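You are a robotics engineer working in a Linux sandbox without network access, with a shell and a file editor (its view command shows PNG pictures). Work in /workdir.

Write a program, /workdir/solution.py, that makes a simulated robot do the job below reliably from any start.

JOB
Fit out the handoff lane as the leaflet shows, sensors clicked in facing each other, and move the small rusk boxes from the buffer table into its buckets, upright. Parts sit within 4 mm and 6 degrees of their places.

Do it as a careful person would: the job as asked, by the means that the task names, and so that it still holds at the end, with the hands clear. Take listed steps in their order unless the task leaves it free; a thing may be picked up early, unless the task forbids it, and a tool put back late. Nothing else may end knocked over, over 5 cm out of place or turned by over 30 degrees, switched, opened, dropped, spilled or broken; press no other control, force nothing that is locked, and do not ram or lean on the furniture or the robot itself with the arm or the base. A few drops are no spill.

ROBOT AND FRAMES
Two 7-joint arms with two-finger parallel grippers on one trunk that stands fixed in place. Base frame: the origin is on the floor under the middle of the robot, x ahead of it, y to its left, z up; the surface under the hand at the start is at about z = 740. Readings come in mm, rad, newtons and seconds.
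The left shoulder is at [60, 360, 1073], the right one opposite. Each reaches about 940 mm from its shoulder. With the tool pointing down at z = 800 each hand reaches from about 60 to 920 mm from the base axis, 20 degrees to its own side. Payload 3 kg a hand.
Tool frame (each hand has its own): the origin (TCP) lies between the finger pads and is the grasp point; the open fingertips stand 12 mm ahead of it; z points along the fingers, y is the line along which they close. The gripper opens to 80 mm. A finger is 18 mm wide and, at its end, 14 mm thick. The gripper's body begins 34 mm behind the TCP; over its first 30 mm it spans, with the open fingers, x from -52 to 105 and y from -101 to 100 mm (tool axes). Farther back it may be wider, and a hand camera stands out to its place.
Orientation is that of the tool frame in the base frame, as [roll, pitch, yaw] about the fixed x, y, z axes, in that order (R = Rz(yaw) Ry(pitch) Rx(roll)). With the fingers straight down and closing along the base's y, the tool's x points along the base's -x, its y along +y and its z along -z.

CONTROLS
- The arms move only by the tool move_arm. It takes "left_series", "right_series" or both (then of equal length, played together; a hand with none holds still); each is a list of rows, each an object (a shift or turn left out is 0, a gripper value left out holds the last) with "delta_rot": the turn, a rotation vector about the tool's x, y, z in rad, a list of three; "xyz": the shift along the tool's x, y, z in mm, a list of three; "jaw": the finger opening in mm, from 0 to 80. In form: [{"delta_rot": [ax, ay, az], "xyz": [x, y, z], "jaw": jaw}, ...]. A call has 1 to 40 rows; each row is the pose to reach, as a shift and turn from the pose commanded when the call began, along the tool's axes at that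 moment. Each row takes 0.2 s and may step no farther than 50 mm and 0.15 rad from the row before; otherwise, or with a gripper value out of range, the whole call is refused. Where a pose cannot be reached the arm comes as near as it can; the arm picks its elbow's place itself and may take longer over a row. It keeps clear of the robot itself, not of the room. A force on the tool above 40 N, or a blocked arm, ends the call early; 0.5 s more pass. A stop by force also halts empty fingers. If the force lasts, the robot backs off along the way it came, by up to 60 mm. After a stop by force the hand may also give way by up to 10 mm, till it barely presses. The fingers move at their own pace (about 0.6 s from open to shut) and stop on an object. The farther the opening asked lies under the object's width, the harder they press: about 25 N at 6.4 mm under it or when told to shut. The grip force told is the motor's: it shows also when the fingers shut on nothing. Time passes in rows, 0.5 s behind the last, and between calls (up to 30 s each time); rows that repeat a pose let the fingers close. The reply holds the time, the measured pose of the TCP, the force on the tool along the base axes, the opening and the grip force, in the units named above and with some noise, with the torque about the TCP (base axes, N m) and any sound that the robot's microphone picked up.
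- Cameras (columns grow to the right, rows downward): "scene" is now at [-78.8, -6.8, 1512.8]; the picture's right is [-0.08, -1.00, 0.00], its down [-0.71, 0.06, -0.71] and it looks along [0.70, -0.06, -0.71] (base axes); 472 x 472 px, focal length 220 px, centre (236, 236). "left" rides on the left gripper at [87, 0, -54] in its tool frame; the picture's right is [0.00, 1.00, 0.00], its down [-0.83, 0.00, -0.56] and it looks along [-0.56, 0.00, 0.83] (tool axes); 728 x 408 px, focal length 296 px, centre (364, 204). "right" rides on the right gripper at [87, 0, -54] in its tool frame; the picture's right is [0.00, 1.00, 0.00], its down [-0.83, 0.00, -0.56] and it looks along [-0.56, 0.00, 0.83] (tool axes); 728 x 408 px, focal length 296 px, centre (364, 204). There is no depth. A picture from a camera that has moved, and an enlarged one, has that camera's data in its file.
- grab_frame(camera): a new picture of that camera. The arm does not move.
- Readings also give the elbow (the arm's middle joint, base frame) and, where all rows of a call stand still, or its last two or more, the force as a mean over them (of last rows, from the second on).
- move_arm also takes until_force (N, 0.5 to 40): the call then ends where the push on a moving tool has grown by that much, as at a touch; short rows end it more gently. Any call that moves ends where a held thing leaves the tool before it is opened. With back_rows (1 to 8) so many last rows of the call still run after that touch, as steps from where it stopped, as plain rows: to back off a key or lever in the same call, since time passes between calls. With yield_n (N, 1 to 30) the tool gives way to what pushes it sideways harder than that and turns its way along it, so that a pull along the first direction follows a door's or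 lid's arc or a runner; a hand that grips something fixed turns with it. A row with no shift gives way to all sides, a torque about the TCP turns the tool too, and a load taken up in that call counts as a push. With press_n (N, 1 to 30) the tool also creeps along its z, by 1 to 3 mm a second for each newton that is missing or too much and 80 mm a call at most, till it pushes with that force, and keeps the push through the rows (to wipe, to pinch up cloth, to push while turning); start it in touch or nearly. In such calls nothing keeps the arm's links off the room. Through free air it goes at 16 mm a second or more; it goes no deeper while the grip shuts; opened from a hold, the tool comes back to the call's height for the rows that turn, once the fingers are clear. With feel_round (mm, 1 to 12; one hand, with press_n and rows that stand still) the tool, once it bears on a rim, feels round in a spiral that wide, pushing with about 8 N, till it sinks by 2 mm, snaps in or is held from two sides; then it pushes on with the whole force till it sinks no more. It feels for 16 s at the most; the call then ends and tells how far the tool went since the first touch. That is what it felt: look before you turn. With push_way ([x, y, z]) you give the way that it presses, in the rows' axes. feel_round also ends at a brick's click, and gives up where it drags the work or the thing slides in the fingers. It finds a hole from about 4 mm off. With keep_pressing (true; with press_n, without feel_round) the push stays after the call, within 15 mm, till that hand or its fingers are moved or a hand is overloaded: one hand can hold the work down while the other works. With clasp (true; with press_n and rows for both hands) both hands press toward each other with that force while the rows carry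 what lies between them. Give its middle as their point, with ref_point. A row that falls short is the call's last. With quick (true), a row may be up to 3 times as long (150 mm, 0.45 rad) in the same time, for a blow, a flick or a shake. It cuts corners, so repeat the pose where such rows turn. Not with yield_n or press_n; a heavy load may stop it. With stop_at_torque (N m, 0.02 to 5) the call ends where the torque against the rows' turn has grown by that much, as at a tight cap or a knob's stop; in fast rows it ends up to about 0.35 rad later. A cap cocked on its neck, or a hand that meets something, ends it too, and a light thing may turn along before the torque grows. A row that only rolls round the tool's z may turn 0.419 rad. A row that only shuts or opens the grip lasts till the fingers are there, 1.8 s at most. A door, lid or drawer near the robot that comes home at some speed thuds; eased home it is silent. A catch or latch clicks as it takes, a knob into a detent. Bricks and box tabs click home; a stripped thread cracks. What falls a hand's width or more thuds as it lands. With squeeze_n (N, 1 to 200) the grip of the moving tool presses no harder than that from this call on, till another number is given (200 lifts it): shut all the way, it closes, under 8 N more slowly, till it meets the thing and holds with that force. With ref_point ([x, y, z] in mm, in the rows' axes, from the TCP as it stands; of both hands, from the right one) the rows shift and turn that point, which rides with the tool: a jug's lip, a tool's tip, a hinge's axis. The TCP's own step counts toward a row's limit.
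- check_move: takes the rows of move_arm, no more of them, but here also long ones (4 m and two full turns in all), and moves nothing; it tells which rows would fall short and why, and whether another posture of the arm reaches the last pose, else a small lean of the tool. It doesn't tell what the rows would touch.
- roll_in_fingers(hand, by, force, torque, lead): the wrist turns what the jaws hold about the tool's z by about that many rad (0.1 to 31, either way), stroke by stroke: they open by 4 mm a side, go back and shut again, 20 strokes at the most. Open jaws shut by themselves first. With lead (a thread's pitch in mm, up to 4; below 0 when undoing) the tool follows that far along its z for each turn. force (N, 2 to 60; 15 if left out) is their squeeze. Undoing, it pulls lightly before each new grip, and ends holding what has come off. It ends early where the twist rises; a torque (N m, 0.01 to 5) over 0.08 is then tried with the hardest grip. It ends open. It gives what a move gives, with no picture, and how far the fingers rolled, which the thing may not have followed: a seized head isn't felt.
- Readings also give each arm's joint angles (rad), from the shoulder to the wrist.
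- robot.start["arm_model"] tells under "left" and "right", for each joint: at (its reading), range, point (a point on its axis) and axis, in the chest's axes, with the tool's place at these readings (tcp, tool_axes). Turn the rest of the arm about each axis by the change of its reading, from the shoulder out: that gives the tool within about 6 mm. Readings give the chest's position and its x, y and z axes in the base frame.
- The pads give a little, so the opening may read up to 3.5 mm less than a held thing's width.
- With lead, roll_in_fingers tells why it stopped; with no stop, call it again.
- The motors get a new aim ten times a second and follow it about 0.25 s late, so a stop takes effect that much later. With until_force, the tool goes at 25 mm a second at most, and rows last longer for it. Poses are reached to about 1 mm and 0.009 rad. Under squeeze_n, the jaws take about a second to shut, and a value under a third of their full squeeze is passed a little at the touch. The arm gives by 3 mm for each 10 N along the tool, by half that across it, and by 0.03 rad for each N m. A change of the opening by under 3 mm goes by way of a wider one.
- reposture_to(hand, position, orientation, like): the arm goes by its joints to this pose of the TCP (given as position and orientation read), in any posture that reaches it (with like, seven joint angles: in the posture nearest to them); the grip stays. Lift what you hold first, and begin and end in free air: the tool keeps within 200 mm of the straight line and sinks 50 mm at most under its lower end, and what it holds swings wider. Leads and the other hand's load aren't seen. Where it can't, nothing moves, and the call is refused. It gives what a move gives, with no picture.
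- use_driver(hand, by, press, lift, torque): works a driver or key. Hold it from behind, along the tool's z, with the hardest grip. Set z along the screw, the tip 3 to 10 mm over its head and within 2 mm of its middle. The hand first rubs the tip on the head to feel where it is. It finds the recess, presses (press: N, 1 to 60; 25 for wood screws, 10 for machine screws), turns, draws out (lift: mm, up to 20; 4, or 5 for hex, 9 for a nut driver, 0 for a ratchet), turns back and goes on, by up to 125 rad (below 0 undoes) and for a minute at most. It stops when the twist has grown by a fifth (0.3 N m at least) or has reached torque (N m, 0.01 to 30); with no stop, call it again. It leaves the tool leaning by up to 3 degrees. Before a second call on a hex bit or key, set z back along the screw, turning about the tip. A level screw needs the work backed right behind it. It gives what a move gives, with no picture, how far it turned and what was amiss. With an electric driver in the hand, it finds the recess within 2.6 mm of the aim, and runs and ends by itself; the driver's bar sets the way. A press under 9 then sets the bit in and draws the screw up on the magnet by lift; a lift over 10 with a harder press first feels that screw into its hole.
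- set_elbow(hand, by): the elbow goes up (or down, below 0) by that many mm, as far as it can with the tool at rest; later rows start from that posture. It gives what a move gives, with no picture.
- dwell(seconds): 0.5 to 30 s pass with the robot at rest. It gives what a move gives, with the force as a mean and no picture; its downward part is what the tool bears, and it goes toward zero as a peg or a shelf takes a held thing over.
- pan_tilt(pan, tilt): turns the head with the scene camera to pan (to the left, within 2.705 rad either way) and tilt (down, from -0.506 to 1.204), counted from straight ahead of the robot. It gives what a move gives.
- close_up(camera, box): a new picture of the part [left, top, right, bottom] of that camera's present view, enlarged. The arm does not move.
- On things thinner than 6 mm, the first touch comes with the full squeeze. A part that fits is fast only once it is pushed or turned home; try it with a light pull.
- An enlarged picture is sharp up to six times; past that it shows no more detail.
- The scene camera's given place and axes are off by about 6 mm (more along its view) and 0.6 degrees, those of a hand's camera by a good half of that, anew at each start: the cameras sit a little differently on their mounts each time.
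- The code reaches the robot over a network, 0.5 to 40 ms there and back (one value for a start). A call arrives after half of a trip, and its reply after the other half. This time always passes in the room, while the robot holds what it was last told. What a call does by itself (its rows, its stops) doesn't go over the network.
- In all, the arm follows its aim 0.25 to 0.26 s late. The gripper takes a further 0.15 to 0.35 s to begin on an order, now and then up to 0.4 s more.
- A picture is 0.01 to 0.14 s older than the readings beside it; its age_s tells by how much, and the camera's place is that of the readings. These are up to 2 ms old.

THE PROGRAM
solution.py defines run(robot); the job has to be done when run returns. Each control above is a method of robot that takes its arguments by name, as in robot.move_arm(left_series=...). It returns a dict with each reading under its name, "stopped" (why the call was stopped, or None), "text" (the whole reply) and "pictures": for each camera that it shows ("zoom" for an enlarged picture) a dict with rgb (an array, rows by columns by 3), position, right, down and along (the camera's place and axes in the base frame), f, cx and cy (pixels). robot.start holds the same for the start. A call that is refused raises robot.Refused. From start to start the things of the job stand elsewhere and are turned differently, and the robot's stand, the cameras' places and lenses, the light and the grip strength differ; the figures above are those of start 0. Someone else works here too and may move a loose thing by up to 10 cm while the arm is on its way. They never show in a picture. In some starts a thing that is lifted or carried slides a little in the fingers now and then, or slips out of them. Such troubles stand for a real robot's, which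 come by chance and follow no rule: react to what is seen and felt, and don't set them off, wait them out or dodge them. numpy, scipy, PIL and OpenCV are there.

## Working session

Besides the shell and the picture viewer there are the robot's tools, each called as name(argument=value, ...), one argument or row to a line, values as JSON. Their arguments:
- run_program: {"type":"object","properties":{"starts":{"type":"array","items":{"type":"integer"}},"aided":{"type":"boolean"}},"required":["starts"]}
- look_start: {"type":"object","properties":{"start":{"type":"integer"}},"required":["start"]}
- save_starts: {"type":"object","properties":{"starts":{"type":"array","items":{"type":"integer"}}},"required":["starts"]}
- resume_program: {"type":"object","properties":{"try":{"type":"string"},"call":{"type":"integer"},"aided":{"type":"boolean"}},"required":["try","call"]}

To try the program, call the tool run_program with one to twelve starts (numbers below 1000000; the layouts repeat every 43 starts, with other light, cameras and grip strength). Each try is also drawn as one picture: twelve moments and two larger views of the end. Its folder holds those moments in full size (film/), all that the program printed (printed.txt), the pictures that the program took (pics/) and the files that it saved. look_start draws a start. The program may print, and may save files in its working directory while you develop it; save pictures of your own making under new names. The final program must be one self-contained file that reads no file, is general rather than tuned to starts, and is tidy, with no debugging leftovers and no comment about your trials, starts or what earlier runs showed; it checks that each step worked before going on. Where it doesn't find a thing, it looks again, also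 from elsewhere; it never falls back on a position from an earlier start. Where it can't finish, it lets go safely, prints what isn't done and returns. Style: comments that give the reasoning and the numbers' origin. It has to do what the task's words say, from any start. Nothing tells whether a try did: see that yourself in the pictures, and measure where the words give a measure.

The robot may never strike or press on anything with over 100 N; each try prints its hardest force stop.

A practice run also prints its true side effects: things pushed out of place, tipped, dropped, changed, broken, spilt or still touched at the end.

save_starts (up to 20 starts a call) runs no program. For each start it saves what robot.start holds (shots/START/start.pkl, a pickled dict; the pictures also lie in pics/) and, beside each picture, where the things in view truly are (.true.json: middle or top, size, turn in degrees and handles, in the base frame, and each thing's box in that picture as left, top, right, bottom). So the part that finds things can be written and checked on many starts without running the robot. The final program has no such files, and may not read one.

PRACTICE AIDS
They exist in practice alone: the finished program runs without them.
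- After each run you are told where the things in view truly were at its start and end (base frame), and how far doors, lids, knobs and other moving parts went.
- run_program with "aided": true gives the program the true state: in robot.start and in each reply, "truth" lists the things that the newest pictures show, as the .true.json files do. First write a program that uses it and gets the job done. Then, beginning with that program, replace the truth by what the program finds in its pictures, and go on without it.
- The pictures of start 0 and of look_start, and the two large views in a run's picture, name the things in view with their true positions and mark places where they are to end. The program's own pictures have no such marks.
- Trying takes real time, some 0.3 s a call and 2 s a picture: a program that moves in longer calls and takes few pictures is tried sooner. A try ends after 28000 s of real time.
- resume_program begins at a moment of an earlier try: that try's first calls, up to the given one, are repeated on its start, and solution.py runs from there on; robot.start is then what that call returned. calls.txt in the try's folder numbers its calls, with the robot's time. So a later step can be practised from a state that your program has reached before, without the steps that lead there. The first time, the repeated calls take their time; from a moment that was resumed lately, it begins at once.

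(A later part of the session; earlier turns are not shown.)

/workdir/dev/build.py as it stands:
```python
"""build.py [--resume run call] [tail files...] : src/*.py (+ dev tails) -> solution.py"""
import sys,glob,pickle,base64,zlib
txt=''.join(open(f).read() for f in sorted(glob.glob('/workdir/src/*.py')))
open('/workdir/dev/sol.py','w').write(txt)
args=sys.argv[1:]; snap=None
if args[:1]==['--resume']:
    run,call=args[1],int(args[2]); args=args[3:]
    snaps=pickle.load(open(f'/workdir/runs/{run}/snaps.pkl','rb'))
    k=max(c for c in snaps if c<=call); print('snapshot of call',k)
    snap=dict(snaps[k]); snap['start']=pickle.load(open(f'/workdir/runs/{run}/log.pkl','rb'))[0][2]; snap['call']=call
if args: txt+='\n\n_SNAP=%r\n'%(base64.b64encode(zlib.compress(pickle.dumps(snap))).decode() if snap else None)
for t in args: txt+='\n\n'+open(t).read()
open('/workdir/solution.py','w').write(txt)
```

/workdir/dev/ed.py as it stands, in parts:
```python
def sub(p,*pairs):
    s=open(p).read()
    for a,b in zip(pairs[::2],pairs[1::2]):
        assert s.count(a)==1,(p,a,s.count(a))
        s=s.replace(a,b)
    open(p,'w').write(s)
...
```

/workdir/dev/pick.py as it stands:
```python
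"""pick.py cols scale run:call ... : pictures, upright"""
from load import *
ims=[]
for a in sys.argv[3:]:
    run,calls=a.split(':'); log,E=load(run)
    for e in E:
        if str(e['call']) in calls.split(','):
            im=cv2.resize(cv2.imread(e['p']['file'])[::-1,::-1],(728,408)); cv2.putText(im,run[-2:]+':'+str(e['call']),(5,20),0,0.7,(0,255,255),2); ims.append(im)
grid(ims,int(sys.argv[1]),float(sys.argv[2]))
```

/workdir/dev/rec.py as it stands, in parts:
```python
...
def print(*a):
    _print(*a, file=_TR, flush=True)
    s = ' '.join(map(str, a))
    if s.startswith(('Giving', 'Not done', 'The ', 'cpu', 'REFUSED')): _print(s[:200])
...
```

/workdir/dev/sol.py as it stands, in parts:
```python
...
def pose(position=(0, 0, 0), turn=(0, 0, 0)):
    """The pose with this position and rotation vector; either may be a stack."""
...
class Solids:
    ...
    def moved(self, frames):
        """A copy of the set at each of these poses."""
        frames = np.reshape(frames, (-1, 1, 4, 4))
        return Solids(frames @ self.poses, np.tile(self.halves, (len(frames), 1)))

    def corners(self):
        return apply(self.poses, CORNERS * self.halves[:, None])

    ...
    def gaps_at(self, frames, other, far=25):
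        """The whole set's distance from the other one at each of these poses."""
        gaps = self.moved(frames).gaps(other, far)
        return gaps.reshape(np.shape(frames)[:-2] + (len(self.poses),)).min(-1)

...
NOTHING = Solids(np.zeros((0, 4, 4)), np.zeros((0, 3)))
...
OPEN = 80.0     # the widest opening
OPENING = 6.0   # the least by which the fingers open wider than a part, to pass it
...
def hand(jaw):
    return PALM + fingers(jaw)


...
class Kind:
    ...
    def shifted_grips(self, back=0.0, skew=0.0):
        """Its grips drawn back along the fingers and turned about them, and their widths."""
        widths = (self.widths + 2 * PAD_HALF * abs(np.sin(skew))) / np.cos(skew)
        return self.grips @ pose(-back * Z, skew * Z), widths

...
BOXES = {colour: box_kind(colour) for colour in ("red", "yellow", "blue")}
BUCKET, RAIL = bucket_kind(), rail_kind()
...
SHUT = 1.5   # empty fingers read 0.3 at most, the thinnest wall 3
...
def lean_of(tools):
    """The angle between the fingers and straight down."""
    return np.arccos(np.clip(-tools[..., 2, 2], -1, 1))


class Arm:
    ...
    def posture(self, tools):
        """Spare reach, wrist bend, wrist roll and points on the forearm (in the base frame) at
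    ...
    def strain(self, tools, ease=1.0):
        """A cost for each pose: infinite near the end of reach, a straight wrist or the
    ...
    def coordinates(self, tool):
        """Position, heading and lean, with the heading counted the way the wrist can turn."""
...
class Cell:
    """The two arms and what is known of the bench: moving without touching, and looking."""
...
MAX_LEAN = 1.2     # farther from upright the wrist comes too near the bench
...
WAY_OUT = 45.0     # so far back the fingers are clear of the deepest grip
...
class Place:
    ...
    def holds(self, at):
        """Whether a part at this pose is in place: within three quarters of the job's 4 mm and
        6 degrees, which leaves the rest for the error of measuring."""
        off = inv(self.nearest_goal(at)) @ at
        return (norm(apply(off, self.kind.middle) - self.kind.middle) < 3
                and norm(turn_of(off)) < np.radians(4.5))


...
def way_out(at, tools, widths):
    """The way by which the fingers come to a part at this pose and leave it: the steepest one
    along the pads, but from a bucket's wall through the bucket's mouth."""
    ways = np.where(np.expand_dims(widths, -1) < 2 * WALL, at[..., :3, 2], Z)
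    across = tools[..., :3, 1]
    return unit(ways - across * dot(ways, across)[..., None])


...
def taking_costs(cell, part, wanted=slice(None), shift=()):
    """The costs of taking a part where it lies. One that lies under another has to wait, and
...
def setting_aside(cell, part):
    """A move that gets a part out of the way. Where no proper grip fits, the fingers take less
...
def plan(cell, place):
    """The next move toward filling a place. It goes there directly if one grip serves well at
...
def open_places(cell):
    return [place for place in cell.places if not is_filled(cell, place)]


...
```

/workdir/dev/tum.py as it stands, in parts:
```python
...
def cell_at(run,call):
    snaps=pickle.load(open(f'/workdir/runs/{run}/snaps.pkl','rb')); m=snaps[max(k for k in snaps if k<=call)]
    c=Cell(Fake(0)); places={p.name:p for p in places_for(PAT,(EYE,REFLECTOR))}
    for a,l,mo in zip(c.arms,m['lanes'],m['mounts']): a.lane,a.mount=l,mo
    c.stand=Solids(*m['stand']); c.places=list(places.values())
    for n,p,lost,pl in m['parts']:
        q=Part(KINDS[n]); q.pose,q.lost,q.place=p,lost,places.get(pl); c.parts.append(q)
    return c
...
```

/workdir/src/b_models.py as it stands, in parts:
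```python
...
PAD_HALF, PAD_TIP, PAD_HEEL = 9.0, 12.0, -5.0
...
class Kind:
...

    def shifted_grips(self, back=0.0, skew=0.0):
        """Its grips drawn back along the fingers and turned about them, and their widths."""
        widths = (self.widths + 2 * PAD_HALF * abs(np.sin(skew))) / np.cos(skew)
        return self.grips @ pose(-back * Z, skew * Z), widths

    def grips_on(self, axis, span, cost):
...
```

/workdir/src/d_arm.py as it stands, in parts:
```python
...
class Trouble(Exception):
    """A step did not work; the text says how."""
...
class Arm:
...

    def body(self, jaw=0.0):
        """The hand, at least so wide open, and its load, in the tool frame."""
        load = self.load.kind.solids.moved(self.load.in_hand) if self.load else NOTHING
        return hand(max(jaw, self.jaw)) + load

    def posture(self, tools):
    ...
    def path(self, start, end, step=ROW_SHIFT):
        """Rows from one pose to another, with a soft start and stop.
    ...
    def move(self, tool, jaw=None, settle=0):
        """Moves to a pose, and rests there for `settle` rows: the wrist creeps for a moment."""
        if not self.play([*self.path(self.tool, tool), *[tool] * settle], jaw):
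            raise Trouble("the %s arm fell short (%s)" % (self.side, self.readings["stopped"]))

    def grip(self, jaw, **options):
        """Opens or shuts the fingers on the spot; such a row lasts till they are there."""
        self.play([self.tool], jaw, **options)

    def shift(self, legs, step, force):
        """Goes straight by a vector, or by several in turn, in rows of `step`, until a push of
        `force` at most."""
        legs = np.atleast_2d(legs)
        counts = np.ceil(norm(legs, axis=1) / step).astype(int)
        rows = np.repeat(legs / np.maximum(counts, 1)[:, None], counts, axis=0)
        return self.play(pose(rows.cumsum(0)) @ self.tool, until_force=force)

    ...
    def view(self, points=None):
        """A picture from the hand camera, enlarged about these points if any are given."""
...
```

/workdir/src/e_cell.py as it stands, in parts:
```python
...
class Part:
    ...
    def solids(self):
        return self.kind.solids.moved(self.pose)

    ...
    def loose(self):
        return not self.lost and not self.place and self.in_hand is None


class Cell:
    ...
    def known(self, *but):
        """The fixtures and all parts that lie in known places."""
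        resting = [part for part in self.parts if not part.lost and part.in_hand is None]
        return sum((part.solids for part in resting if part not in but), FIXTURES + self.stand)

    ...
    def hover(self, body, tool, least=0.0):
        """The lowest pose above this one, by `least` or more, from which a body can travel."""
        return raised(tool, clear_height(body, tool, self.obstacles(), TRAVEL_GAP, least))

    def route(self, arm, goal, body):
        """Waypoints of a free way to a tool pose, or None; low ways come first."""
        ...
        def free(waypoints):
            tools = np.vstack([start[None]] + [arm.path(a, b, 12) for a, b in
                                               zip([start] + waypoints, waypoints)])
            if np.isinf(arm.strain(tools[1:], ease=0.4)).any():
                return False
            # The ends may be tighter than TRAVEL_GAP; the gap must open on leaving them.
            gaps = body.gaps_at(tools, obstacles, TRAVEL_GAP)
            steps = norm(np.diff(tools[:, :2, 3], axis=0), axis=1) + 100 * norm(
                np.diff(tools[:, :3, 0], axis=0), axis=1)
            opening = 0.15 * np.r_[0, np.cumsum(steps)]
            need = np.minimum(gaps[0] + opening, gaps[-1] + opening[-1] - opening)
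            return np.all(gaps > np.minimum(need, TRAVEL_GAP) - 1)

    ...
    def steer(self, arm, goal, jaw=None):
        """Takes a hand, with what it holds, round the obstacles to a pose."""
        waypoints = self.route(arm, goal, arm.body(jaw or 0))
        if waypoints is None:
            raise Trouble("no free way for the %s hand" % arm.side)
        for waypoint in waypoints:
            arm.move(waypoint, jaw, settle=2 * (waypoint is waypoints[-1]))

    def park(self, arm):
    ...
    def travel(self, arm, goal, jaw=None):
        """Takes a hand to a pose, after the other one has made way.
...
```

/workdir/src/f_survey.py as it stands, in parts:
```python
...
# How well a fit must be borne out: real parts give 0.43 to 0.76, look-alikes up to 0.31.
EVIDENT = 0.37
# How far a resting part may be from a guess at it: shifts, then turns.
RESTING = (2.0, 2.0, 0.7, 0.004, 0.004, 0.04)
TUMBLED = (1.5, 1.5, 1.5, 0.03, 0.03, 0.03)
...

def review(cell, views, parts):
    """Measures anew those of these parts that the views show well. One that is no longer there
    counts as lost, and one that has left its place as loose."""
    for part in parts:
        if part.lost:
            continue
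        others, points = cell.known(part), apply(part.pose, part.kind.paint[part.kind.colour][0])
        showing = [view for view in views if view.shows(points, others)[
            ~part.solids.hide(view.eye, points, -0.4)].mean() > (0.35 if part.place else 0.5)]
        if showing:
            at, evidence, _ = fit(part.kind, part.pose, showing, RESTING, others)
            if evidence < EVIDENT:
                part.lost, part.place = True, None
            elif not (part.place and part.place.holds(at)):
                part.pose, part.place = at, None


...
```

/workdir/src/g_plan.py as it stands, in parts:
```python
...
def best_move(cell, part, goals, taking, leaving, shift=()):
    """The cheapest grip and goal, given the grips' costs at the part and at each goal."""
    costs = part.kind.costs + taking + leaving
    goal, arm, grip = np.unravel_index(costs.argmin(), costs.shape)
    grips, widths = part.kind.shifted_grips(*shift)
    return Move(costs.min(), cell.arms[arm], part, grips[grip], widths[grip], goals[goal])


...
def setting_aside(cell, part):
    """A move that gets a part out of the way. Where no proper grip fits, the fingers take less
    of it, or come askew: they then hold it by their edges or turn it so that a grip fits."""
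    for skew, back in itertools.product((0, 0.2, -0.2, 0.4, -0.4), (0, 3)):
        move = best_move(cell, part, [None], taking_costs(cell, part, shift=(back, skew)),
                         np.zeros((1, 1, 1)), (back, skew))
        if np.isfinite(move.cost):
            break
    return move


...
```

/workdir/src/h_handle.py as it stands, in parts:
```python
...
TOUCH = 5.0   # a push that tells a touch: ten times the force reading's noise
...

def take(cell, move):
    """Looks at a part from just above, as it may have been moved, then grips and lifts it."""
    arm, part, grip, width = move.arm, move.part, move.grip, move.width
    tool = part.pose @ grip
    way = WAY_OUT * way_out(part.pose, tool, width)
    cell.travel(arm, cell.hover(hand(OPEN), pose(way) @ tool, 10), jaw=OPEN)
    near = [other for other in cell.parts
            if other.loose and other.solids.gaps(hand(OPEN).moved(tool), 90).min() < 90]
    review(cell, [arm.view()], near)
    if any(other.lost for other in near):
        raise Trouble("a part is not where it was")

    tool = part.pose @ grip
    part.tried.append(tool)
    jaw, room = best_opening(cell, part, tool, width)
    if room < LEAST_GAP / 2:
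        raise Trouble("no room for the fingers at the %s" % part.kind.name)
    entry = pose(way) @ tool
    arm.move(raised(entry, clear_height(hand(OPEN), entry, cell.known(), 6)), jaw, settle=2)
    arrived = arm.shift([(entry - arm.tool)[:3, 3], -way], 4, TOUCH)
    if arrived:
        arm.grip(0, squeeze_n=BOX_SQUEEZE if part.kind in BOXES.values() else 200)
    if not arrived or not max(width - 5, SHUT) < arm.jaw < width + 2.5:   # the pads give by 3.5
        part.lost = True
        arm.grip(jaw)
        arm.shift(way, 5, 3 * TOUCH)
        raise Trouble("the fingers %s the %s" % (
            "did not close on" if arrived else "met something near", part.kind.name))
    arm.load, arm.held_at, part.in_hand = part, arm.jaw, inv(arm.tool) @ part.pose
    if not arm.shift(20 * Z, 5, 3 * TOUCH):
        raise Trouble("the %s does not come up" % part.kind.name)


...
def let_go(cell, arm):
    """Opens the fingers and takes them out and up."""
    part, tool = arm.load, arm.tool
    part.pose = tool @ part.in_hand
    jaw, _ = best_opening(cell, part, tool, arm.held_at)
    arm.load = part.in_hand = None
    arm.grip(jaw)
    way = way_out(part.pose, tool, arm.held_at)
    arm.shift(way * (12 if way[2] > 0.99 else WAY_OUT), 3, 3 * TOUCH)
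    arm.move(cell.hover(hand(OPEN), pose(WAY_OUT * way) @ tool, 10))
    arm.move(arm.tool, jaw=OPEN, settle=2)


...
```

```bash
cd /workdir && cp -r src src_v19 && cat > /tmp/e1.py <<'EOF'
import sys
sys.path.insert(0,'dev')
from ed import *

# --- steering
sub('src/e_cell.py',
'''            need = np.minimum(gaps[0] + opening, gaps[-1] + opening[-1] - opening)
''',
'''            need = np.minimum(gaps[0] + opening, max(gaps[-1], 0) + opening[-1] - opening)
''',
'''        """Takes a hand, with what it holds, round the obstacles to a pose."""
        waypoints = self.route(arm, goal, arm.body(jaw or 0))
        if waypoints is None:
            raise Trouble("no free way for the %s hand" % arm.side)
        for waypoint in waypoints:
            arm.move(waypoint, jaw, settle=2 * (waypoint is waypoints[-1]))
''',
'''        """Takes a hand, with what it holds, round the obstacles to a pose. Its fingers narrow
        to `jaw` before it sets out, or widen to it when it is there."""
        if jaw and jaw < arm.jaw - 2:
            arm.grip(jaw)
        waypoints = self.route(arm, goal, arm.body())
        if waypoints is None:
            raise Trouble("no free way for the %s hand" % arm.side)
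        for waypoint in waypoints:
            arm.move(waypoint, settle=2 * (waypoint is waypoints[-1]))
        if jaw and jaw > arm.jaw + 2:
            arm.grip(jaw)
''')
sub('src/d_arm.py',
'''    def body(self, jaw=0.0):
        """The hand, at least so wide open, and its load, in the tool frame."""
        load = self.load.kind.solids.moved(self.load.in_hand) if self.load else NOTHING
        return hand(max(jaw, self.jaw)) + load
''',
'''    def body(self):
        """The hand and its load, in the tool frame."""
        load = self.load.kind.solids.moved(self.load.in_hand) if self.load else NOTHING
        return hand(self.jaw) + load
''')

# --- review
sub('src/f_survey.py',
'''def review(cell, views, parts):
    """Measures anew those of these parts that the views show well. One that is no longer there
    counts as lost, and one that has left its place as loose."""
    for part in parts:
        if part.lost:
            continue
''',
'''def is_laden(cell, part):
    """Whether it is a bucket with boxes in their places. It cannot move without them, and too
    little of it shows to judge it by."""
    return part.kind is BUCKET and any(
        other.place and other.kind in BOXES.values() and other.solids.gaps(part.solids, 2) < 2
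        for other in cell.parts)


def review(cell, views, parts, gone=EVIDENT):
    """Measures anew those of these parts that the views show well. One that is borne out by less
    than `gone` counts as lost, and one that has left its place as loose."""
    for part in parts:
        if part.lost or is_laden(cell, part):
            continue
''',
'''            if evidence < EVIDENT:
                part.lost, part.place = True, None
            elif not (part.place and part.place.holds(at)):
''',
'''            if evidence < gone:
                part.lost, part.place = True, None
            elif evidence > EVIDENT and not (part.place and part.place.holds(at)):
''',
'''EVIDENT = 0.37
''',
'''EVIDENT = 0.37
GONE = 0.25   # a part at the picture's border gives as little as 0.32, a bare place under 0.2
''')

# --- taking
sub('src/h_handle.py',
'''def take(cell, move):
''',
'''def way_up(cell, arm):
    """The legs by which the load is lifted: straight up, unless it lies partly under something,
    such as a rail, and has to be drawn out first."""
    ways = pose(turn=np.outer(np.arange(12) * np.pi / 6, Z))[:, :3, 0]
    asides = np.vstack([0 * Z] + [reach * ways + 2 * Z for reach in (8, 16, 24, 32)])
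    paths = np.concatenate([asides[:, None] * np.linspace(0, 1, 5)[:, None],
                            asides[:, None] + np.outer(np.arange(6, 70, 6), Z)], axis=1)
    gaps = arm.body().gaps_at(pose(paths) @ arm.tool, cell.known(), 1)
    # It starts in touch with what it lies on; the first way that gets no tighter will do.
    return asides[np.minimum(gaps.min(1), min(gaps[0, 0], 0) - 1.5).argmax()], 20 * Z


def take(cell, move):
''',
'''    cell.travel(arm, cell.hover(hand(OPEN), pose(way) @ tool, 10), jaw=OPEN)
    near = [other for other in cell.parts
            if other.loose and other.solids.gaps(hand(OPEN).moved(tool), 90).min() < 90]
    review(cell, [arm.view()], near)
    if any(other.lost for other in near):
        raise Trouble("a part is not where it was")

    tool = part.pose @ grip
    part.tried.append(tool)
''',
'''    part.tried.append(tool)
    lookout = cell.hover(hand(OPEN), pose(way) @ tool, 10)
    # Open fingers hide less, but beside the machine there may be no room for them.
    roomy = hand(OPEN).gaps_at(lookout, cell.known()) > OPENING
    cell.travel(arm, lookout, jaw=OPEN if roomy else width + OPENING)
    near = [other for other in cell.parts
            if other.loose and other.solids.gaps(hand(OPEN).moved(tool), 90).min() < 90]
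    views = [arm.view()]
    for other in near:
        review(cell, views, [other], EVIDENT if other is part else GONE)
    if any(other.lost for other in near):
        raise Trouble("a part is not where it was")

    tool = part.pose @ grip
''',
'''    if not arm.shift(20 * Z, 5, 3 * TOUCH):
''',
'''    if not arm.shift(way_up(cell, arm), 5, 3 * TOUCH):
''')
EOF
python /tmp/e1.py && grep -n "body(" src/*.py && cat dev/x4.py | head -80 && cat dev/t10.py && cat dev/tum.py | head -60
```

```text
src/d_arm.py:67:    def body(self):
src/e_cell.py:113:        waypoints = self.route(arm, goal, arm.body())
src/h_handle.py:31:    gaps = arm.body().gaps_at(pose(paths) @ arm.tool, cell.known(), 1)
src/h_handle.py:110:    cell.travel(arm, cell.hover(arm.body(), entry @ inv(part.in_hand)))
src/h_handle.py:186:        cell.travel(arm, cell.hover(arm.body(), spots[costs.argmin()] @ grip))
_R = None; _ALL = [False]
def _wrap(name, show):
    f = globals()[name]
    def g(*a, **k):
        r = f(*a, **k); show(r, *a, **k); return r
    globals()[name] = g
def _n(): return '[%d]' % (len(_R.log) - 1)
def _plan(m, cell, place):
    g = m.grip; _R.snap(cell)
    print(_n(), '==', place.name, m.arm.side, m.part.kind.name, 'from', m.part.pose[:3, 3].round(), 'to', 'aside' if m.goal is None else m.goal[:3, 3].round(), 'cost %.1f w %.0f lean %.0f' % (m.cost, m.width, np.degrees(lean_of(m.part.pose @ g))), g[:3, 3].round())
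_wrap('plan', _plan)
def _fit(r, kind, guess, views, spread, others, pivot=None, scale=1.0):
    if len(views) == 1 or _ALL[0]:
        P = pose(apply(guess, kind.middle)) if pivot is None else pivot
        d = inv(P) @ r[0] @ inv(guess) @ P
        print('    ', _n(), 'fit', 'hand' if pivot is not None else '    ', kind.name, 'ev %.2f' % r[1], d[:3, 3], turn_of(d) * 1e3)
        _R.note(**{'fit%d' % len(_R.log[-1][2].get('note', {})): (kind.name, guess, r[0], r[1], views[0].camera)})
_wrap('fit', _fit)
_play = Arm.play
def _playp(s, tools, jaw=None, **o):
    ok = _play(s, tools, jaw, **o)
    txt = [l[:200] for l in s.readings['text'].split('\n') if not l.startswith(('left_', 'right_', 'left joints', 'right joints', 'time', 'chest', 'head'))]; txt = [l.replace('the force on the tool changed by as much as was asked; the commanded pose now lies on the row\'s line, as far along as the tool got', 'touch') for l in txt]
    if o or txt or not ok or jaw == 0:
        print('    ', _n(), {k: v for k, v in o.items() if k != 'push_way'}, 'err', s.tool[:3, 3] - tools[-1][:3, 3], 'F', s.force.round(1), 'jaw', s.jaw, txt or '', 'z %.1f' % (s.tool @ s.load.in_hand)[2, 3] if s.load else '')
    return ok
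Arm.play = _playp
_trim = Arm.trim
def _trimp(s, tool, point):
    n = len(_R.log); _trim(s, tool, point)
    print('    ', _n(), 'trim', len(_R.log) - n, apply(s.tool, point) - apply(tool, point), turn_of(s.tool @ inv(tool)) * 1e3)
Arm.trim = _trimp
_run, _prepare, _review, _search = run, prepare, review, search_round
def prepare(cell):
    _R.restore(cell) if _SNAP else _prepare(cell)
    _R.snap(cell); print(_n(), 'prepared; lane', cell.left.lane[:2, 3], 'lost', [p.kind.name for p in cell.parts if p.lost]); _R.cell = cell
def review(cell, views, parts):
    was = [p for p in parts if not p.lost]; _review(cell, views, parts)
    for p in was:
        if p.lost: print('    ', _n(), 'review lost', p.kind.name, p.middle.round())
def search_round(cell, x, y, twist):
    lost = [p for p in cell.parts if p.lost]; _R.snap(cell)
    print(_n(), '?? search', round(x), round(y), [p.kind.name for p in lost]); _search(cell, x, y, twist); _R.snap(cell)
    for p in cell.parts:
        if p in lost or p.lost: print('   ', _n(), '??', p.kind.name, 'LOST' if p.lost else 'at %s up %s' % (p.middle.round(), p.pose[:3, 2]))
def _ex(r, cell, p): print('    ', _n(), 'examined', p.kind.name, 'LOST' if p.lost else '', p.middle.round(), p.pose[:3, 2])
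_wrap('examine', _ex)
_work = work
def work(cell):
    try: _work(cell)
    except Trouble: raise
    except Exception: print(_tb.format_exc()); _print('EXC', _tb.format_exc()[-300:]); raise
for _m in ('raise_elbow', 'unwind'):
    def _w(s, f=getattr(Arm, _m), m=_m):
        q = np.array(s.readings[s.side + '_joint angles']); t = s.tool; f(s)
        print('    ', _n(), 'ELBOW', m, s.side, q, '->', np.array(s.readings[s.side + '_joint angles']), 'moved', (s.tool - t)[:3, 3], s.readings['text'][:0])
    setattr(Arm, _m, _w)
def run(robot):
    global _R
    robot = _R = Recorder(robot)
    try:
        _run(robot)
    except Exception:
        _tb.print_exc(); print(_tb.format_exc())
    robot.dump()
from t6 import *
for run in sys.argv[1:]:
    print(run); sim(cell_at(run,10**6))
from off import *
def cell_at(run,call):
    snaps=pickle.load(open(f'/workdir/runs/{run}/snaps.pkl','rb')); m=snaps[max(k for k in snaps if k<=call)]
    c=Cell(Fake(0)); places={p.name:p for p in places_for(PAT,(EYE,REFLECTOR))}
    for a,l,mo in zip(c.arms,m['lanes'],m['mounts']): a.lane,a.mount=l,mo
    c.stand=Solids(*m['stand']); c.places=list(places.values())
    for n,p,lost,pl in m['parts']:
        q=Part(KINDS[n]); q.pose,q.lost,q.place=p,lost,places.get(pl); c.parts.append(q)
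    return c
if __name__=='__main__':
  ims=[]
  for run,call,lo,hi in [('016_start1',175,176,182),('016_start8',232,233,238),('016_start8',92,93,101),('016_start0',442,443,448),('016_start0',133,134,140),('016_start0',167,168,174),('016_start4',80,48,55)]:
    c=cell_at(run,call); V=views_of(run,c,lo,hi); t0=time.time(); known=c.known()
    ed=strange_edges(V,known); print(run,call,len(V),len(ed),'%.1f'%(time.time()-t0))
    for p in c.parts:
        if p.lost:
            t0=time.time(); gs=tumbled(p.kind,V,ed,known); t1=time.time()
            F=[[fit(p.kind,g@f,V,(1.5,1.5,1.5,.03,.03,.03),known) for f in p.kind.flips] for g in gs]; fits=[max(f,key=lambda f:f[2]) for f in F]; print('   flips',[('%.2f %.0f'%f[1:]) for f in F[0]])
            print('  ',p.kind.name,'%.1f %.1f'%(t1-t0,time.time()-t1),[('%.2f %.0f'%(e,w),apply(a,p.kind.middle).round().tolist()) for a,e,w in fits])
            a=max(fits,key=lambda f:f[2])[0]; print('    up',a[:3,2])
            row=show(p.kind,a,V,n=3,k=2,half=100); ims+=row+[np.zeros_like(row[0])]*(3-len(row))
  grid(ims,6,0.6)
```

```bash
cd /workdir && cat > /tmp/e2.py <<'EOF'
import sys
sys.path.insert(0,'dev')
from ed import *
sub('src/f_survey.py',
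'''        other.place and other.kind in BOXES.values() and other.solids.gaps(part.solids, 2) < 2
        for other in cell.parts)
''',
'''        other.solids.gaps(part.solids, 2).min() < 2
        for other in cell.parts if other.place and other.kind in BOXES.values())
''')
sub('src/h_handle.py',
'''    # Open fingers hide less, but beside the machine there may be no room for them.
    roomy = hand(OPEN).gaps_at(lookout, cell.known()) > OPENING
    cell.travel(arm, lookout, jaw=OPEN if roomy else width + OPENING)
''',
'''    cell.travel(arm, lookout, viewing_jaw(cell, lookout, width + OPENING))
''',
'''def way_up(cell, arm):
''',
'''def viewing_jaw(cell, tool, least):
    """Open fingers hide less of a picture, but beside the machine they may have no room."""
    return OPEN if hand(OPEN).gaps_at(tool, cell.known()) > OPENING else least


def way_up(cell, arm):
''',
'''    arm.move(arm.tool, jaw=OPEN, settle=2)
''',
'''    arm.move(arm.tool, viewing_jaw(cell, arm.tool, jaw), settle=2)
''')
EOF
python /tmp/e2.py && python dev/build.py >/dev/null && cat dev/t6.py && cd dev && timeout 500 python t10.py 021_start96 021_start97 021_start88 2>&1 | tail -60; cd .. ; dev/tr.sh 021_start96 170 | tail -40
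```

```text
from tum import *
def case(run):
    c=cell_at(run,10**6); pl={p.name:p for p in c.places}
    for q,(n,p,lost,place) in zip(c.parts,pickle.load(open(f'/workdir/dev/case_{run}.pkl','rb'))): q.pose,q.lost,q.place=p,lost,pl.get(place)
    return c
def aside(c,m):
    up=m.part.pose[2,:3]; rest=max(m.part.kind.rests,key=lambda r:r[2,:3]@up); spots=spare_poses(m.part.kind,[rest],c.known())
    costs=tool_costs([m.arm],spots,m.grip,np.full(len(spots),m.width),c.known()); return spots[costs.argmin()]
def sim(c,verbose=False):
    for place in c.places:
        for k in range(6):
            if is_filled(c,place): break
            t0=time.time()
            try: m=plan(c,place)
            except Trouble as e: print('  !!',place.name,e); return
            if not np.isfinite(m.cost): print('  !! inf',place.name); return
            g=m.grip
            if m.goal is None: print('    aside',m.part.kind.name,'cost %.1f w %.1f'%(m.cost,m.width)); m=m._replace(goal=aside(c,m))
            if verbose or not place.holds(m.goal) or m.part.pose[2,2]<0.99 or m.cost>8: print('   ',place.name,'cost %.1f'%m.cost,m.arm.side,m.part.kind.name,m.part.middle.round(),m.part.pose[:3,2],'->',m.goal[:3,3].round(),m.goal[:3,2],'w',m.width,g[:3,3].round(),np.degrees(lean_of(np.array([m.part.pose,m.goal])@g)).round(),'%.1fs'%(time.time()-t0))
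            m.part.pose=m.goal
if __name__=='__main__':
    for st in sys.argv[1:]:
        run='017_start'+st; print(run); sim(case(run) if st!='1' else cell_at(run,10**6))
021_start96
  !! bucket 4 no grip takes the bucket to its place
021_start97
    bucket 4 cost 9.4 left bucket [-290.  220.  805.] [-0.71 -0.71  0.  ] -> [-117.    0.  780.] [0. 0. 1.] w 3.5 [-27.   5.  30.] [60. 30.] 3.0s
021_start88
  !! eye no grip takes the eye to its place
[84] == bucket 1 right bucket from [158 -259 740] to [117 0 780] cost 4.6 w 4 lean 15 [0 63 30]
[92] CHAOS drop bucket [114 -322 891]
Setback: the bucket has slipped out
[95] ?? search 4 -257 ['bucket']
 [109] ?? bucket at [178 -261 768] up [1 -0.06 0.01]
[109] == bucket 1 right bucket from [-27 -272 740] to [117 0 780] cost 4.7 w 4 lean 15 [0 63 30]
[117] CHAOS drop bucket [94 -86 1008]
Setback: the bucket has slipped out
[120] ?? search 105 -8 ['bucket']
 [134] ?? bucket at [37 -151 777] up [0 -0.38 0.93]
[134] == bucket 1 right bucket from [-168 -259 740] to [117 0 780] cost 4.9 w 4 lean 15 [0 -63 30]
 [136] review lost bucket [-168 -260 756]
Setback: a part is not where it was
[136] ?? search -168 -260 ['bucket']
 [151] ?? bucket at [-223 -262 756] up [-0 0 1]
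[151] == bucket 1 right bucket from [-223 -262 739] to [117 0 780] cost 5.1 w 4 lean 15 [0 63 30]
[158] CHAOS drop bucket [-33 -157 892]
Setback: the bucket has slipped out
[161] ?? search -14 -70 ['bucket']
 [171] review lost bucket [37 -150 777]
 [180] ?? bucket at [-84 -260 756] up [0 -0 1]
[180] == bucket 1 right bucket from [74 -251 739] to [117 0 780] cost 5.3 w 4 lean 15 [0 -63 30]
[199] == bucket 2 right bucket from [-84 -260 740] to [39 0 780] cost 1.8 w 4 lean 8 [27 -5 27]
[218] == bucket 3 right bucket from [45 -153 740] to [-39 0 780] cost 2.8 w 4 lean 7 [27 -5 27]
Setback: no grip takes the bucket to its place
[237] ?? search 179 -261 ['bucket']
 [252] ?? bucket at [177 -260 768] up [1 -0.07 0]
Setback: no grip takes the bucket to its place
[252] ?? search 177 -260 ['bucket']
 [267] ?? bucket at [178 -260 768] up [1 -0.06 0]
Setback: no grip takes the bucket to its place
[267] ?? search 178 -260 ['bucket']
 [282] ?? bucket at [178 -260 768] up [1 -0.06 0.01]
Setback: no grip takes the bucket to its place
[282] ?? search 178 -260 ['bucket']
 [297] ?? bucket at [178 -261 768] up [1 -0.07 0]
Setback: no grip takes the bucket to its place
[297] ?? search 178 -261 ['bucket']
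 [312] ?? bucket at [178 -261 768] up [1 -0.06 0.01]
Setback: no grip takes the bucket to its place
```

```bash
cd /workdir/dev && cat > /tmp/t.py <<'EOF'
import sys; sys.path.insert(0,'/workdir/dev')
from t6 import *
c=cell_at('021_start96',10**6)
p=[q for q in c.parts if q.kind is BUCKET and not q.place][0]
print(p.pose.round(2), p.lost, p.loose)
p.lost=False
t=taking_costs(c,p); print(np.isfinite(t).sum(1), t.min())
grips,widths=p.kind.shifted_grips()
tools=p.pose@grips; leans=lean_of(tools)
some=(leans<MAX_LEAN)&(abs(tools[:,2,1])<0.7)&(widths<OPEN-4)
print('some',some.sum())
for w in np.unique(widths):
    s=some&(widths==w)
    if not s.any(): continue
    g=hand(w+OPENING).gaps_at(tools[s],c.known(p),12)
    st=np.array([a.strain(tools[s]) for a in c.arms])
    print(w,s.sum(),'gap ok',(g>1.5).sum(),'strain ok',np.isfinite(st).sum(1),'both',(np.isfinite(st)&(g>1.5)).sum(1))
    sp,b,r,l=c.right.posture(tools[s]); ok=g>1.5
    if ok.any(): print('  spare',sp[ok].max(), 'bend',b[ok].max(), 'leans',np.degrees(leans[s][ok]).min())
    print('  gap max among strain ok', g[np.isfinite(st).any(0)].max() if np.isfinite(st).any() else None)
print(c.stand.corners().round(), c.right.lane[:3,3])
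print(setting_aside(c,p).cost)
EOF
python /tmp/t.py; cd ..; python dev/pick.py 2 1.0 021_start96:299,303,305,309 
```

```text
[[  -0.01   -0.06    1.    161.23]
 [   0.     -1.     -0.06 -259.51]
 [   1.     -0.      0.01  768.24]
 [   0.      0.      0.      1.  ]] False True
[0 0] inf
some 1906
3.5 90 gap ok 0 strain ok [0 0] both [0 0]
  gap max among strain ok None
33.0 1816 gap ok 566 strain ok [0 0] both [0 0]
  spare -22.611773971953767 bend 1.3555948983744703 leans 0.28821163768101077
  gap max among strain ok None
[[[ 212. -649.  740.]
  [ 368. -660. 1010.]
  [ 243. -220.  740.]
  [ 398. -231. 1010.]
  [ 264. -653.  710.]
  [ 420. -664.  980.]
  [ 294. -224.  710.]
  [ 450. -235.  980.]]] [715.04 -49.75  -0.19]
infTraceback (most recent call last):
  File "/workdir/dev/pick.py", line 9, in <module>
    grid(ims,int(sys.argv[1]),float(sys.argv[2]))
    ~~~~^^^^^^^^^^^^^^^^^^^^^^^^^^^^^^^^^^^^^^^^^
  File "/workdir/dev/load.py", line 27, in grid
    H=max(i.shape[0] for i in ims);W=max(i.shape[1] for i in ims)
ValueError: max() iterable argument is empty
```

```bash
cd /workdir && cat > /tmp/e3.py <<'EOF'
import sys
sys.path.insert(0,'dev')
from ed import *
sub('src/b_models.py',
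'''    def shifted_grips(self, back=0.0, skew=0.0):
        """Its grips drawn back along the fingers and turned about them, and their widths."""
        widths = (self.widths + 2 * PAD_HALF * abs(np.sin(skew))) / np.cos(skew)
        return self.grips @ pose(-back * Z, skew * Z), widths
''',
'''    def shifted_grips(self, back=0.0, skew=0.0, axis=Z):
        """Its grips drawn back along the fingers and turned askew, and their widths."""
        widths = (self.widths + 2 * PAD_HALF * abs(np.sin(skew))) / np.cos(skew)
        return self.grips @ pose(-back * Z, skew * axis), widths
''')
sub('src/g_plan.py',
'''    """A move that gets a part out of the way. Where no proper grip fits, the fingers take less
    of it, or come askew: they then hold it by their edges or turn it so that a grip fits."""
    for skew, back in itertools.product((0, 0.2, -0.2, 0.4, -0.4), (0, 3)):
        move = best_move(cell, part, [None], taking_costs(cell, part, shift=(back, skew)),
                         np.zeros((1, 1, 1)), (back, skew))
''',
'''    """A move that gets a part out of the way. Where no proper grip fits or is in reach, the
    fingers take less of it, or come askew and turn it as they close."""
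    for skew, axis, back in itertools.product((0, 0.2, -0.2, 0.4, -0.4), (Z, X), (0, 3)):
        shift = back, skew, axis
        move = best_move(cell, part, [None], taking_costs(cell, part, shift=shift),
                         np.zeros((1, 1, 1)), shift)
''')
sub('src/h_handle.py',
'''    if not arrived or not max(width - 5, SHUT) < arm.jaw < width + 2.5:   # the pads give by 3.5
''',
'''    # The pads give by 3.5 mm; to get a part out of the way, any hold will do.
    least = SHUT if move.goal is None else max(width - 5, SHUT)
    if not arrived or not least < arm.jaw < width + 2.5:
''')
EOF
python /tmp/e3.py && python dev/build.py >/dev/null && cd dev && timeout 500 python t10.py 021_start96 021_start88 2>&1 | tail -60; cd ..;  dev/tr.sh 021_start88 170 | tail -22; dev/tr.sh 021_start97 170 | tail -22
```

```text
021_start96
    aside bucket cost 5.0 w 37.3
    bucket 4 cost 5.0 right bucket [ 178. -261.  768.] [ 1.   -0.06  0.01] -> [-290.   86.  768.] [-0. -1.  0.] w 37.31996252221546 [29.  5. 16.] [14. 14.] 9.9s
    bucket 4 cost 9.3 left bucket [-290.   70.  768.] [-0. -1.  0.] -> [-117.    0.  780.] [0. 0. 1.] w 3.5 [ 0. 63. 30.] [52. 38.] 2.6s
021_start88
  !! eye no grip takes the eye to its place
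[425] == eye right yellow box from [-189 147 765] to aside cost 3.7 w 75 lean 0 [0 0 38]
[439] ?? search -290 71 ['yellow box']
 [454] ?? yellow box at [-290 71 764] up [1 -0 -0]
[454] == eye right blue box from [-121 240 780] to aside cost 0.0 w 40 lean 0 [0 0 61]
[468] ?? search -290 220 ['blue box']
 [484] ?? blue box at [-290 220 778] up [-0 -0 1]
Setback: no grip takes the eye to its place
[484] ?? search -48 16 ['eye']
 [499] ?? eye at [-47 15 802] up [0.05 -1 0]
Setback: no grip takes the eye to its place
[499] ?? search -47 15 ['eye']
 [513] ?? eye at [-47 16 801] up [0.05 -1 0]
Setback: no grip takes the eye to its place
[513] ?? search -47 16 ['eye']
 [528] ?? eye at [-47 16 801] up [0.05 -1 0]
Setback: no grip takes the eye to its place
[528] ?? search -47 16 ['eye']
 [542] ?? eye at [-47 16 801] up [0.05 -1 0]
Setback: no grip takes the eye to its place
[542] ?? search -47 16 ['eye']
 [556] ?? eye at [-47 16 801] up [0.06 -1 0]
Setback: no grip takes the eye to its place
[269] ?? search 47 -68 ['bucket']
 [283] ?? bucket at [60 -179 757] up [0.02 0 1]
[283] == bucket 2 right bucket from [60 -179 740] to [39 0 780] cost 1.6 w 4 lean 8 [-27 0 27]
[301] == bucket 3 right bucket from [141 -263 739] to [-39 0 780] cost 1.8 w 4 lean 8 [-27 5 27]
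[311] CHAOS drop bucket [105 -251 1005]
Setback: the bucket has slipped out
[314] ?? search 70 -163 ['bucket']
 [332] ?? bucket at [124 -244 756] up [-0 0 1]
[332] == bucket 3 right bucket from [124 -244 740] to [-39 0 780] cost 2.3 w 4 lean 15 [27 -5 27]
[350] == bucket 4 left bucket from [-236 -90 773] to [-278 232 805] cost 18.6 w 57 lean 37 [0 25 6]
[368] == bucket 4 left bucket from [-279 232 805] to [-117 0 780] cost 9.4 w 4 lean 60 [-27 5 30]
Setback: no free way for the left hand
[369] == bucket 4 left bucket from [-279 232 805] to [-117 0 780] cost 9.4 w 4 lean 60 [-27 5 30]
Setback: no free way for the left hand
[370] == bucket 4 left bucket from [-279 232 805] to [-117 0 780] cost 9.4 w 4 lean 60 [-27 5 30]
Setback: no free way for the left hand
[371] == bucket 4 left bucket from [-279 232 805] to [-117 0 780] cost 9.4 w 4 lean 60 [-27 5 30]
Setback: no free way for the left hand
[372] == bucket 4 left bucket from [-279 232 805] to [-117 0 780] cost 9.4 w 4 lean 60 [-27 5 30]
Setback: no free way for the left hand
[373] == bucket 4 left bucket from [-279 232 805] to [-117 0 780] cost 9.4 w 4 lean 60 [-27 5 30]
Setback: no free way for the left hand
```

```bash
cd /workdir && cat dev/off.py dev/rec.py dev/chaos.py dev/load.py | head -150
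```

```text
import sys; sys.path.insert(0,'/workdir/dev')
from load import *
class Fake:
    def __init__(s,st): s.start=pickle.load(open(f'/workdir/shots/{st}/start.pkl','rb'))
KINDS={k.name:k for k in [BUCKET,RAIL,EYE,REFLECTOR,*BOXES.values()]}
PAT=[[BOXES[{'y':'yellow','r':'red','b':'blue'}[c]] for c in r] for r in 'yby rrb ybr bry'.split()]
def cell_of(run):
    m=pickle.load(open(glob.glob(f'/workdir/runs/{run}/map.pkl')[0],'rb')); st=int(run.split('start')[1])
    c=Cell(Fake(st if st<12 else 0))
    for a,l,mo in zip(c.arms,m['lanes'],m['mounts']): a.lane,a.mount=l,mo
    c.stand=Solids(*m['stand'])
    for n,p,lost in m['parts']:
        q=Part(KINDS[n]); q.pose,q.lost=p,lost; c.parts.append(q)
    return c
def simulate(c,verbose=True):
    out=[]
    for place in places_for(PAT,(EYE,REFLECTOR)):
        for k in range(5):
            t0=time.time()
            try: m=plan(c,place)
            except Trouble as e: print('  !!',place.name,e); break
            g=m.part.kind.grips[m.grip]; a,b=m.part.pose@g,m.goal@g; w=m.part.kind.widths[m.grip]
            gp=[hand(w+OPENING).gaps_at(t,c.known(m.part)) for t in (a,b)]
            direct=norm(m.goal[:2,3]-place.pose[:2,3])<1
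            if verbose or not direct or m.cost>7: print('  %-20s %s %-10s cost %.1f w %2.0f at'%(place.name,m.arm.side[0],'' if direct else 'STAGE '+m.part.kind.name,m.cost,w),g[:3,3].round(),'lean %.0f head %.0f>%.0f gaps %.1f %.1f fall %.0f  %.1fs'%(np.degrees(lean_of(a)),np.degrees(m.arm.coordinates(a)[3]),np.degrees(m.arm.coordinates(b)[3]),*gp,0,time.time()-t0))
            m.part.pose=m.goal
            if direct: m.part.pose=place.pose; m.part.place=place; break
if __name__=='__main__':
    for r in sys.argv[2:]:
        c=cell_of(r); print(r,c.left.lane[:2,3].round()); simulate(c,int(sys.argv[1]))
def views_of(run,c,lo=0,hi=10**6,wide=True):
    log,E=load(run)
    out=[]
    for e in E:
        if e['side'] in('left','right') and lo<=e['call']<=hi and (not wide or e['p']['f']<400):
            a=c.arms[e['side']=='right']; v=mkview(e,a.lane,a.mount); v.call=e['call']; v.file=e['p']['file']; out.append(v)
    return out
def show(kind,at,V,n=6,k=4,half=50,others=NOTHING):
    ims=[]
    for v in V:
        u=v.pixels(apply(at,kind.middle)[None])[0]
        if v.inside(u,10):
            pts=apply(at,kind.edges[:,0]); pts=pts[v.shows(pts,kind.solids.moved(at)+others)]
            im=cv2.copyMakeBorder(draw(v,pts,k=k,r=1),*[half*k]*4,0); a,b=(u*k).astype(int); ims.append(im[b:b+2*half*k,a:a+2*half*k])
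    return ims[:n]
import pickle as _pk, time as _tm, traceback as _tb, base64 as _b64, zlib as _zl
np.set_printoptions(suppress=True, precision=2, floatmode="fixed", sign=" ", linewidth=200)
_TR = open('trace.txt', 'w'); _print = print
def print(*a):
    _print(*a, file=_TR, flush=True)
    s = ' '.join(map(str, a))
    if s.startswith(('Giving', 'Not done', 'The ', 'cpu', 'REFUSED')): _print(s[:200])
_SNAP = _pk.loads(_zl.decompress(_b64.b64decode(_SNAP))) if _SNAP else None
_KINDS = {k.name: k for k in [BUCKET, RAIL, EYE, REFLECTOR, *BOXES.values()]}
class Recorder:
    def __init__(s, robot):
        s.r = robot; s.start = dict(robot.start); s.Refused = robot.Refused; s.snaps = {}; s.first = 0; s.t0 = _tm.time()
        if _SNAP:
            s.start = {**_SNAP['start'], **s.start, 'pictures': {k: dict(p, rgb=np.zeros((408, 728, 3))) for k, p in _SNAP['start']['pictures'].items()}}
            s.first = _SNAP['call']
        s.log = [('start', {}, s.strip(s.start))] + [('skipped', {}, {'pictures': {}})] * s.first
    def strip(s, o):
        o = dict(o); o['pictures'] = {k: {a: b for a, b in p.items() if a != 'rgb'} for k, p in o.get('pictures', {}).items()}
        return o
    def __getattr__(s, name):
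        def call(**kw):
            try: o = getattr(s.r, name)(**kw)
            except s.r.Refused as e:
                print('REFUSED', name, e); raise
            s.log.append((name, kw, s.strip(o))); s.log[-1][2]['wall'] = _tm.time() - s.t0; return o
        return call
    def note(s, **kw): s.log[-1][2].setdefault('note', {}).update(kw)
    def snap(s, cell):
        s.snaps[len(s.log) - 1] = dict(lanes=[a.lane for a in cell.arms], mounts=[a.mount for a in cell.arms], stand=(cell.stand.poses, cell.stand.halves),
            parts=[(p.kind.name, p.pose, p.lost, p.place and p.place.name) for p in cell.parts], parked=[a in cell.parked for a in cell.arms])
    def restore(s, c):
        m = _SNAP
        pat = [[BOXES[{'y': 'yellow', 'r': 'red', 'b': 'blue'}[q]] for q in r] for r in 'yby rrb ybr bry'.split()]
        places = places_for(pat, (EYE, REFLECTOR))
        for a, l, mo, pk in zip(c.arms, m['lanes'], m['mounts'], m['parked']):
            a.lane, a.mount = l, mo
            if pk: c.parked.add(a)
        c.stand = Solids(*m['stand'])
        for n, p, lost, pl in m['parts']:
            q = Part(_KINDS[n]); q.pose, q.lost = p, lost; q.place = {x.name: x for x in places}.get(pl); c.parts.append(q)
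        c.places = places
    def dump(s):
        _pk.dump(s.log, open('log.pkl', 'wb')); _pk.dump(s.snaps, open('snaps.pkl', 'wb'))
        if s.snaps:
            m = dict(s.snaps[min(s.snaps)]); m['parts'] = [p[:3] for p in m['parts']]; _pk.dump(m, open('map.pkl', 'wb'))
        print('cpu %.0f wall %.0f' % (_tm.process_time(), _tm.time() - s.t0))

_steer, _play2 = Cell.steer, Arm.play
_RNG = np.random.default_rng(); _CH = {'on': False}
_P = dict(bucket=0.35, rail=0.5, eye=0.6, reflector=0.6)
def _steerc(s, arm, goal, jaw=None):
    _CH['on'] = False
    if arm.load and not getattr(arm.load, 'dropped', 0) and norm((goal - arm.tool)[:2, 3]) > 60 and _RNG.random() < _P.get(arm.load.kind.name, 0.25):
        arm.load.dropped = 1; _CH['on'] = True
    _steer(s, arm, goal, jaw); _CH['on'] = False
def _playc(s, tools, jaw=None, **o):
    if not (_CH['on'] and s.load and norm((tools[-1] - s.tool)[:2, 3]) > 50): return _play2(s, tools, jaw, **o)
    _CH['on'] = False
    k = _RNG.integers(max(1, len(tools) - 3)); start = s.tool
    steps = inv(start) @ np.array(tools[:min(40, k + 4)])
    rows = [{"xyz": q[:3, 3].tolist(), "delta_rot": turn_of(q).tolist()} for q in steps]
    rows[min(k, len(rows) - 1)]['jaw'] = min(80, s.held_at + 14)
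    print(_n(), 'CHAOS drop', s.load.kind.name, tools[k][:3, 3].round())
    s.readings.update(s.robot.move_arm(**{s.side + "_series": rows}))
    s.readings.update(s.robot.move_arm(**{s.side + "_series": [{'jaw': 0}]}))
    return _play2(s, [s.tool], jaw, **o)
Cell.steer, Arm.play = _steerc, _playc
import sys,time,pickle,glob,json,os; sys.path.insert(0,'/workdir/dev')
from sol import *
np.set_printoptions(suppress=True,precision=2,linewidth=200)
def load(run):
    d=glob.glob(f'/workdir/runs/{run}')[0]; log=pickle.load(open(d+'/log.pkl','rb'))
    files=[f for f in sorted(glob.glob(d+'/pics/*.png'),key=lambda f:int(os.path.basename(f).split('_')[0])) if '/000_' not in f]
    k=max(0,len(files)-sum(len(o['pictures']) for _,_,o in log[1:])); last=log[0][2]; out=[]
    for i,(name,kw,o) in enumerate(log[1:],1):
        if 'left_position' in o: last=o
        for cam,p in o['pictures'].items():
            p=dict(p); p['file']=files[k] if k<len(files) else None; k+=1
            out.append(dict(p=p,side=kw.get('camera'),reading=last,note=o.get('note',{}),call=i))
    return log,out
def tool_of(r,side): return pose(r[side+'_position'],Rotation.from_euler('xyz',r[side+'_orientation']).as_rotvec())
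def mkview(e,lane,mount=CAMERA):
    p=e['p']
    if 'rgb' not in p: p['rgb']=cv2.imread(p['file'])[...,::-1].copy()
    tool=inv(lane)@tool_of(e['reading'],e['side'])
    v=View(p,tool@mount,fingers(e['reading'][e['side']+'_grip_width']).moved(tool)); v.tool=tool; return v
def draw(v,pts,col=(0,255,0),im=None,k=1,r=1):
    if im is None: im=cv2.resize(v.rgb[...,::-1].astype(np.uint8),None,fx=k,fy=k,interpolation=cv2.INTER_CUBIC)
    for u in (v.pixels(pts)+0.5)*k-0.5:
        if np.all(abs(u)<5000): cv2.circle(im,(int(u[0]*16),int(u[1]*16)),int(16*r),col,-1,cv2.LINE_AA,4)
    return im
def grid(ims,cols,sc=1,out='/tmp/m1.png'):
    ims=[cv2.resize(i,None,fx=sc,fy=sc,interpolation=cv2.INTER_AREA if sc<1 else cv2.INTER_CUBIC) for i in ims]
    H=max(i.shape[0] for i in ims);W=max(i.shape[1] for i in ims)
    M=np.zeros((-(-len(ims)//cols)*H,cols*W,3),np.uint8)
    for k,i in enumerate(ims): M[k//cols*H:k//cols*H+i.shape[0],k%cols*W:k%cols*W+i.shape[1]]=i
    cv2.imwrite(out,M)
def truth(start):
    out={}
    for f in glob.glob(f'/workdir/shots/{start}/pics/*.true.json'):
        for t in json.load(open(f))['things']: out[tuple(t['centre'])]=t
    return list(out.values())
def calib(E):
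    e=E[0]; lane=e['note']['lane']; v=mkview(e,lane)
    c=[rectangles([v],(x-40,x+40,y-40,y+40),SOCKET_Z,(17,10.8),'black',1,3) for x,y in SOCKETS]
```

```bash
cd /workdir/dev && cat > /tmp/t.py <<'EOF'
import sys; sys.path.insert(0,'/workdir/dev')
from t6 import *
run='021_start97'
c=cell_at(run,368); log,E=load(run)
c2=Cell(type('F',(),{'start':dict(log[0][2])})())
for a,b in zip(c2.arms,c.arms): a.lane,a.mount=b.lane,b.mount
c2.parts,c2.places,c2.stand=c.parts,c.places,c.stand; c=c2
for n,kw,o in log[:369]: c.left.readings.update({k:v for k,v in o.items() if k!='pictures'})
for k in range(4):
    m=plan(c,open_places(c)[0]); arm=m.arm
    tool=m.part.pose@m.grip; way=WAY_OUT*way_out(m.part.pose,tool,m.width); m.part.tried.append(tool)
    look=c.hover(hand(OPEN),pose(way)@tool,10)
    print(arm.side,'cost %.1f'%m.cost,'now',arm.coordinates(arm.tool),'tool',arm.coordinates(tool),'look',look[:3,3])
    print('  posture tool',arm.posture(tool)[:3],'look',arm.posture(look)[:3],arm.strain(look[None],0.4), arm.mid_roll,arm.max_roll)
    print('  route',c.route(arm,look,arm.body()) is not None)
EOF
python /tmp/t.py
```

```text
left cost 9.4 now [-283.19  228.21  901.55   -2.36    0.01   -0.94] tool [-318.8   229.32  810.09   -5.5    -0.     -1.05] look [-350.61  197.49  880.12]
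  posture tool (np.float64(136.86374715489092), np.float64(1.1246534087957167), np.float64(-3.395453685086104)) look (np.float64(131.60171427921318), np.float64(1.245449579770748), np.float64(-3.541424283546996)) [1.18] -0.7854000000000001 2.86234
  route False
left cost 10.8 now [-283.19  228.21  901.55   -2.36    0.01   -0.94] tool [-320.91  227.23  851.09   -2.36    0.      1.05] look [-352.72  195.4   861.12]
  posture tool (np.float64(123.8400496568168), np.float64(1.16572004911082), np.float64(-0.3416763936678424)) look (np.float64(136.79532394537807), np.float64(1.2230819679877523), np.float64(-0.3612381510177256)) [0.02] -0.7854000000000001 2.86234
  route True
left cost 10.8 now [-283.19  228.21  901.55   -2.36    0.01   -0.94] tool [-299.88  210.41  805.1    -2.36    0.      0.92] look [-299.89  210.42  900.1 ]
  posture tool (np.float64(148.494621414824), np.float64(0.9991678098428386), np.float64(-0.3329229487947827)) look (np.float64(125.31124369497496), np.float64(1.101533257512238), np.float64(-0.5478684684929291)) [0.03] -0.7854000000000001 2.86234
  route True
left cost 11.8 now [-283.19  228.21  901.55   -2.36    0.01   -0.94] tool [-280.96  191.5   800.11   -2.36    0.      0.92] look [-312.77  159.67  832.14]
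  posture tool (np.float64(173.04272374792458), np.float64(1.0064126388744163), np.float64(-0.3633055719844078)) look (np.float64(174.5726085426706), np.float64(1.0772156326660376), np.float64(-0.423062491618885)) [0.02] -0.7854000000000001 2.86234
  route True
```

```bash
cd /workdir && python dev/build.py dev/rec.py dev/x4.py && wc -l solution.py && awk 'length>100' dev/sol.py | head
```

```text
2015 solution.py
```

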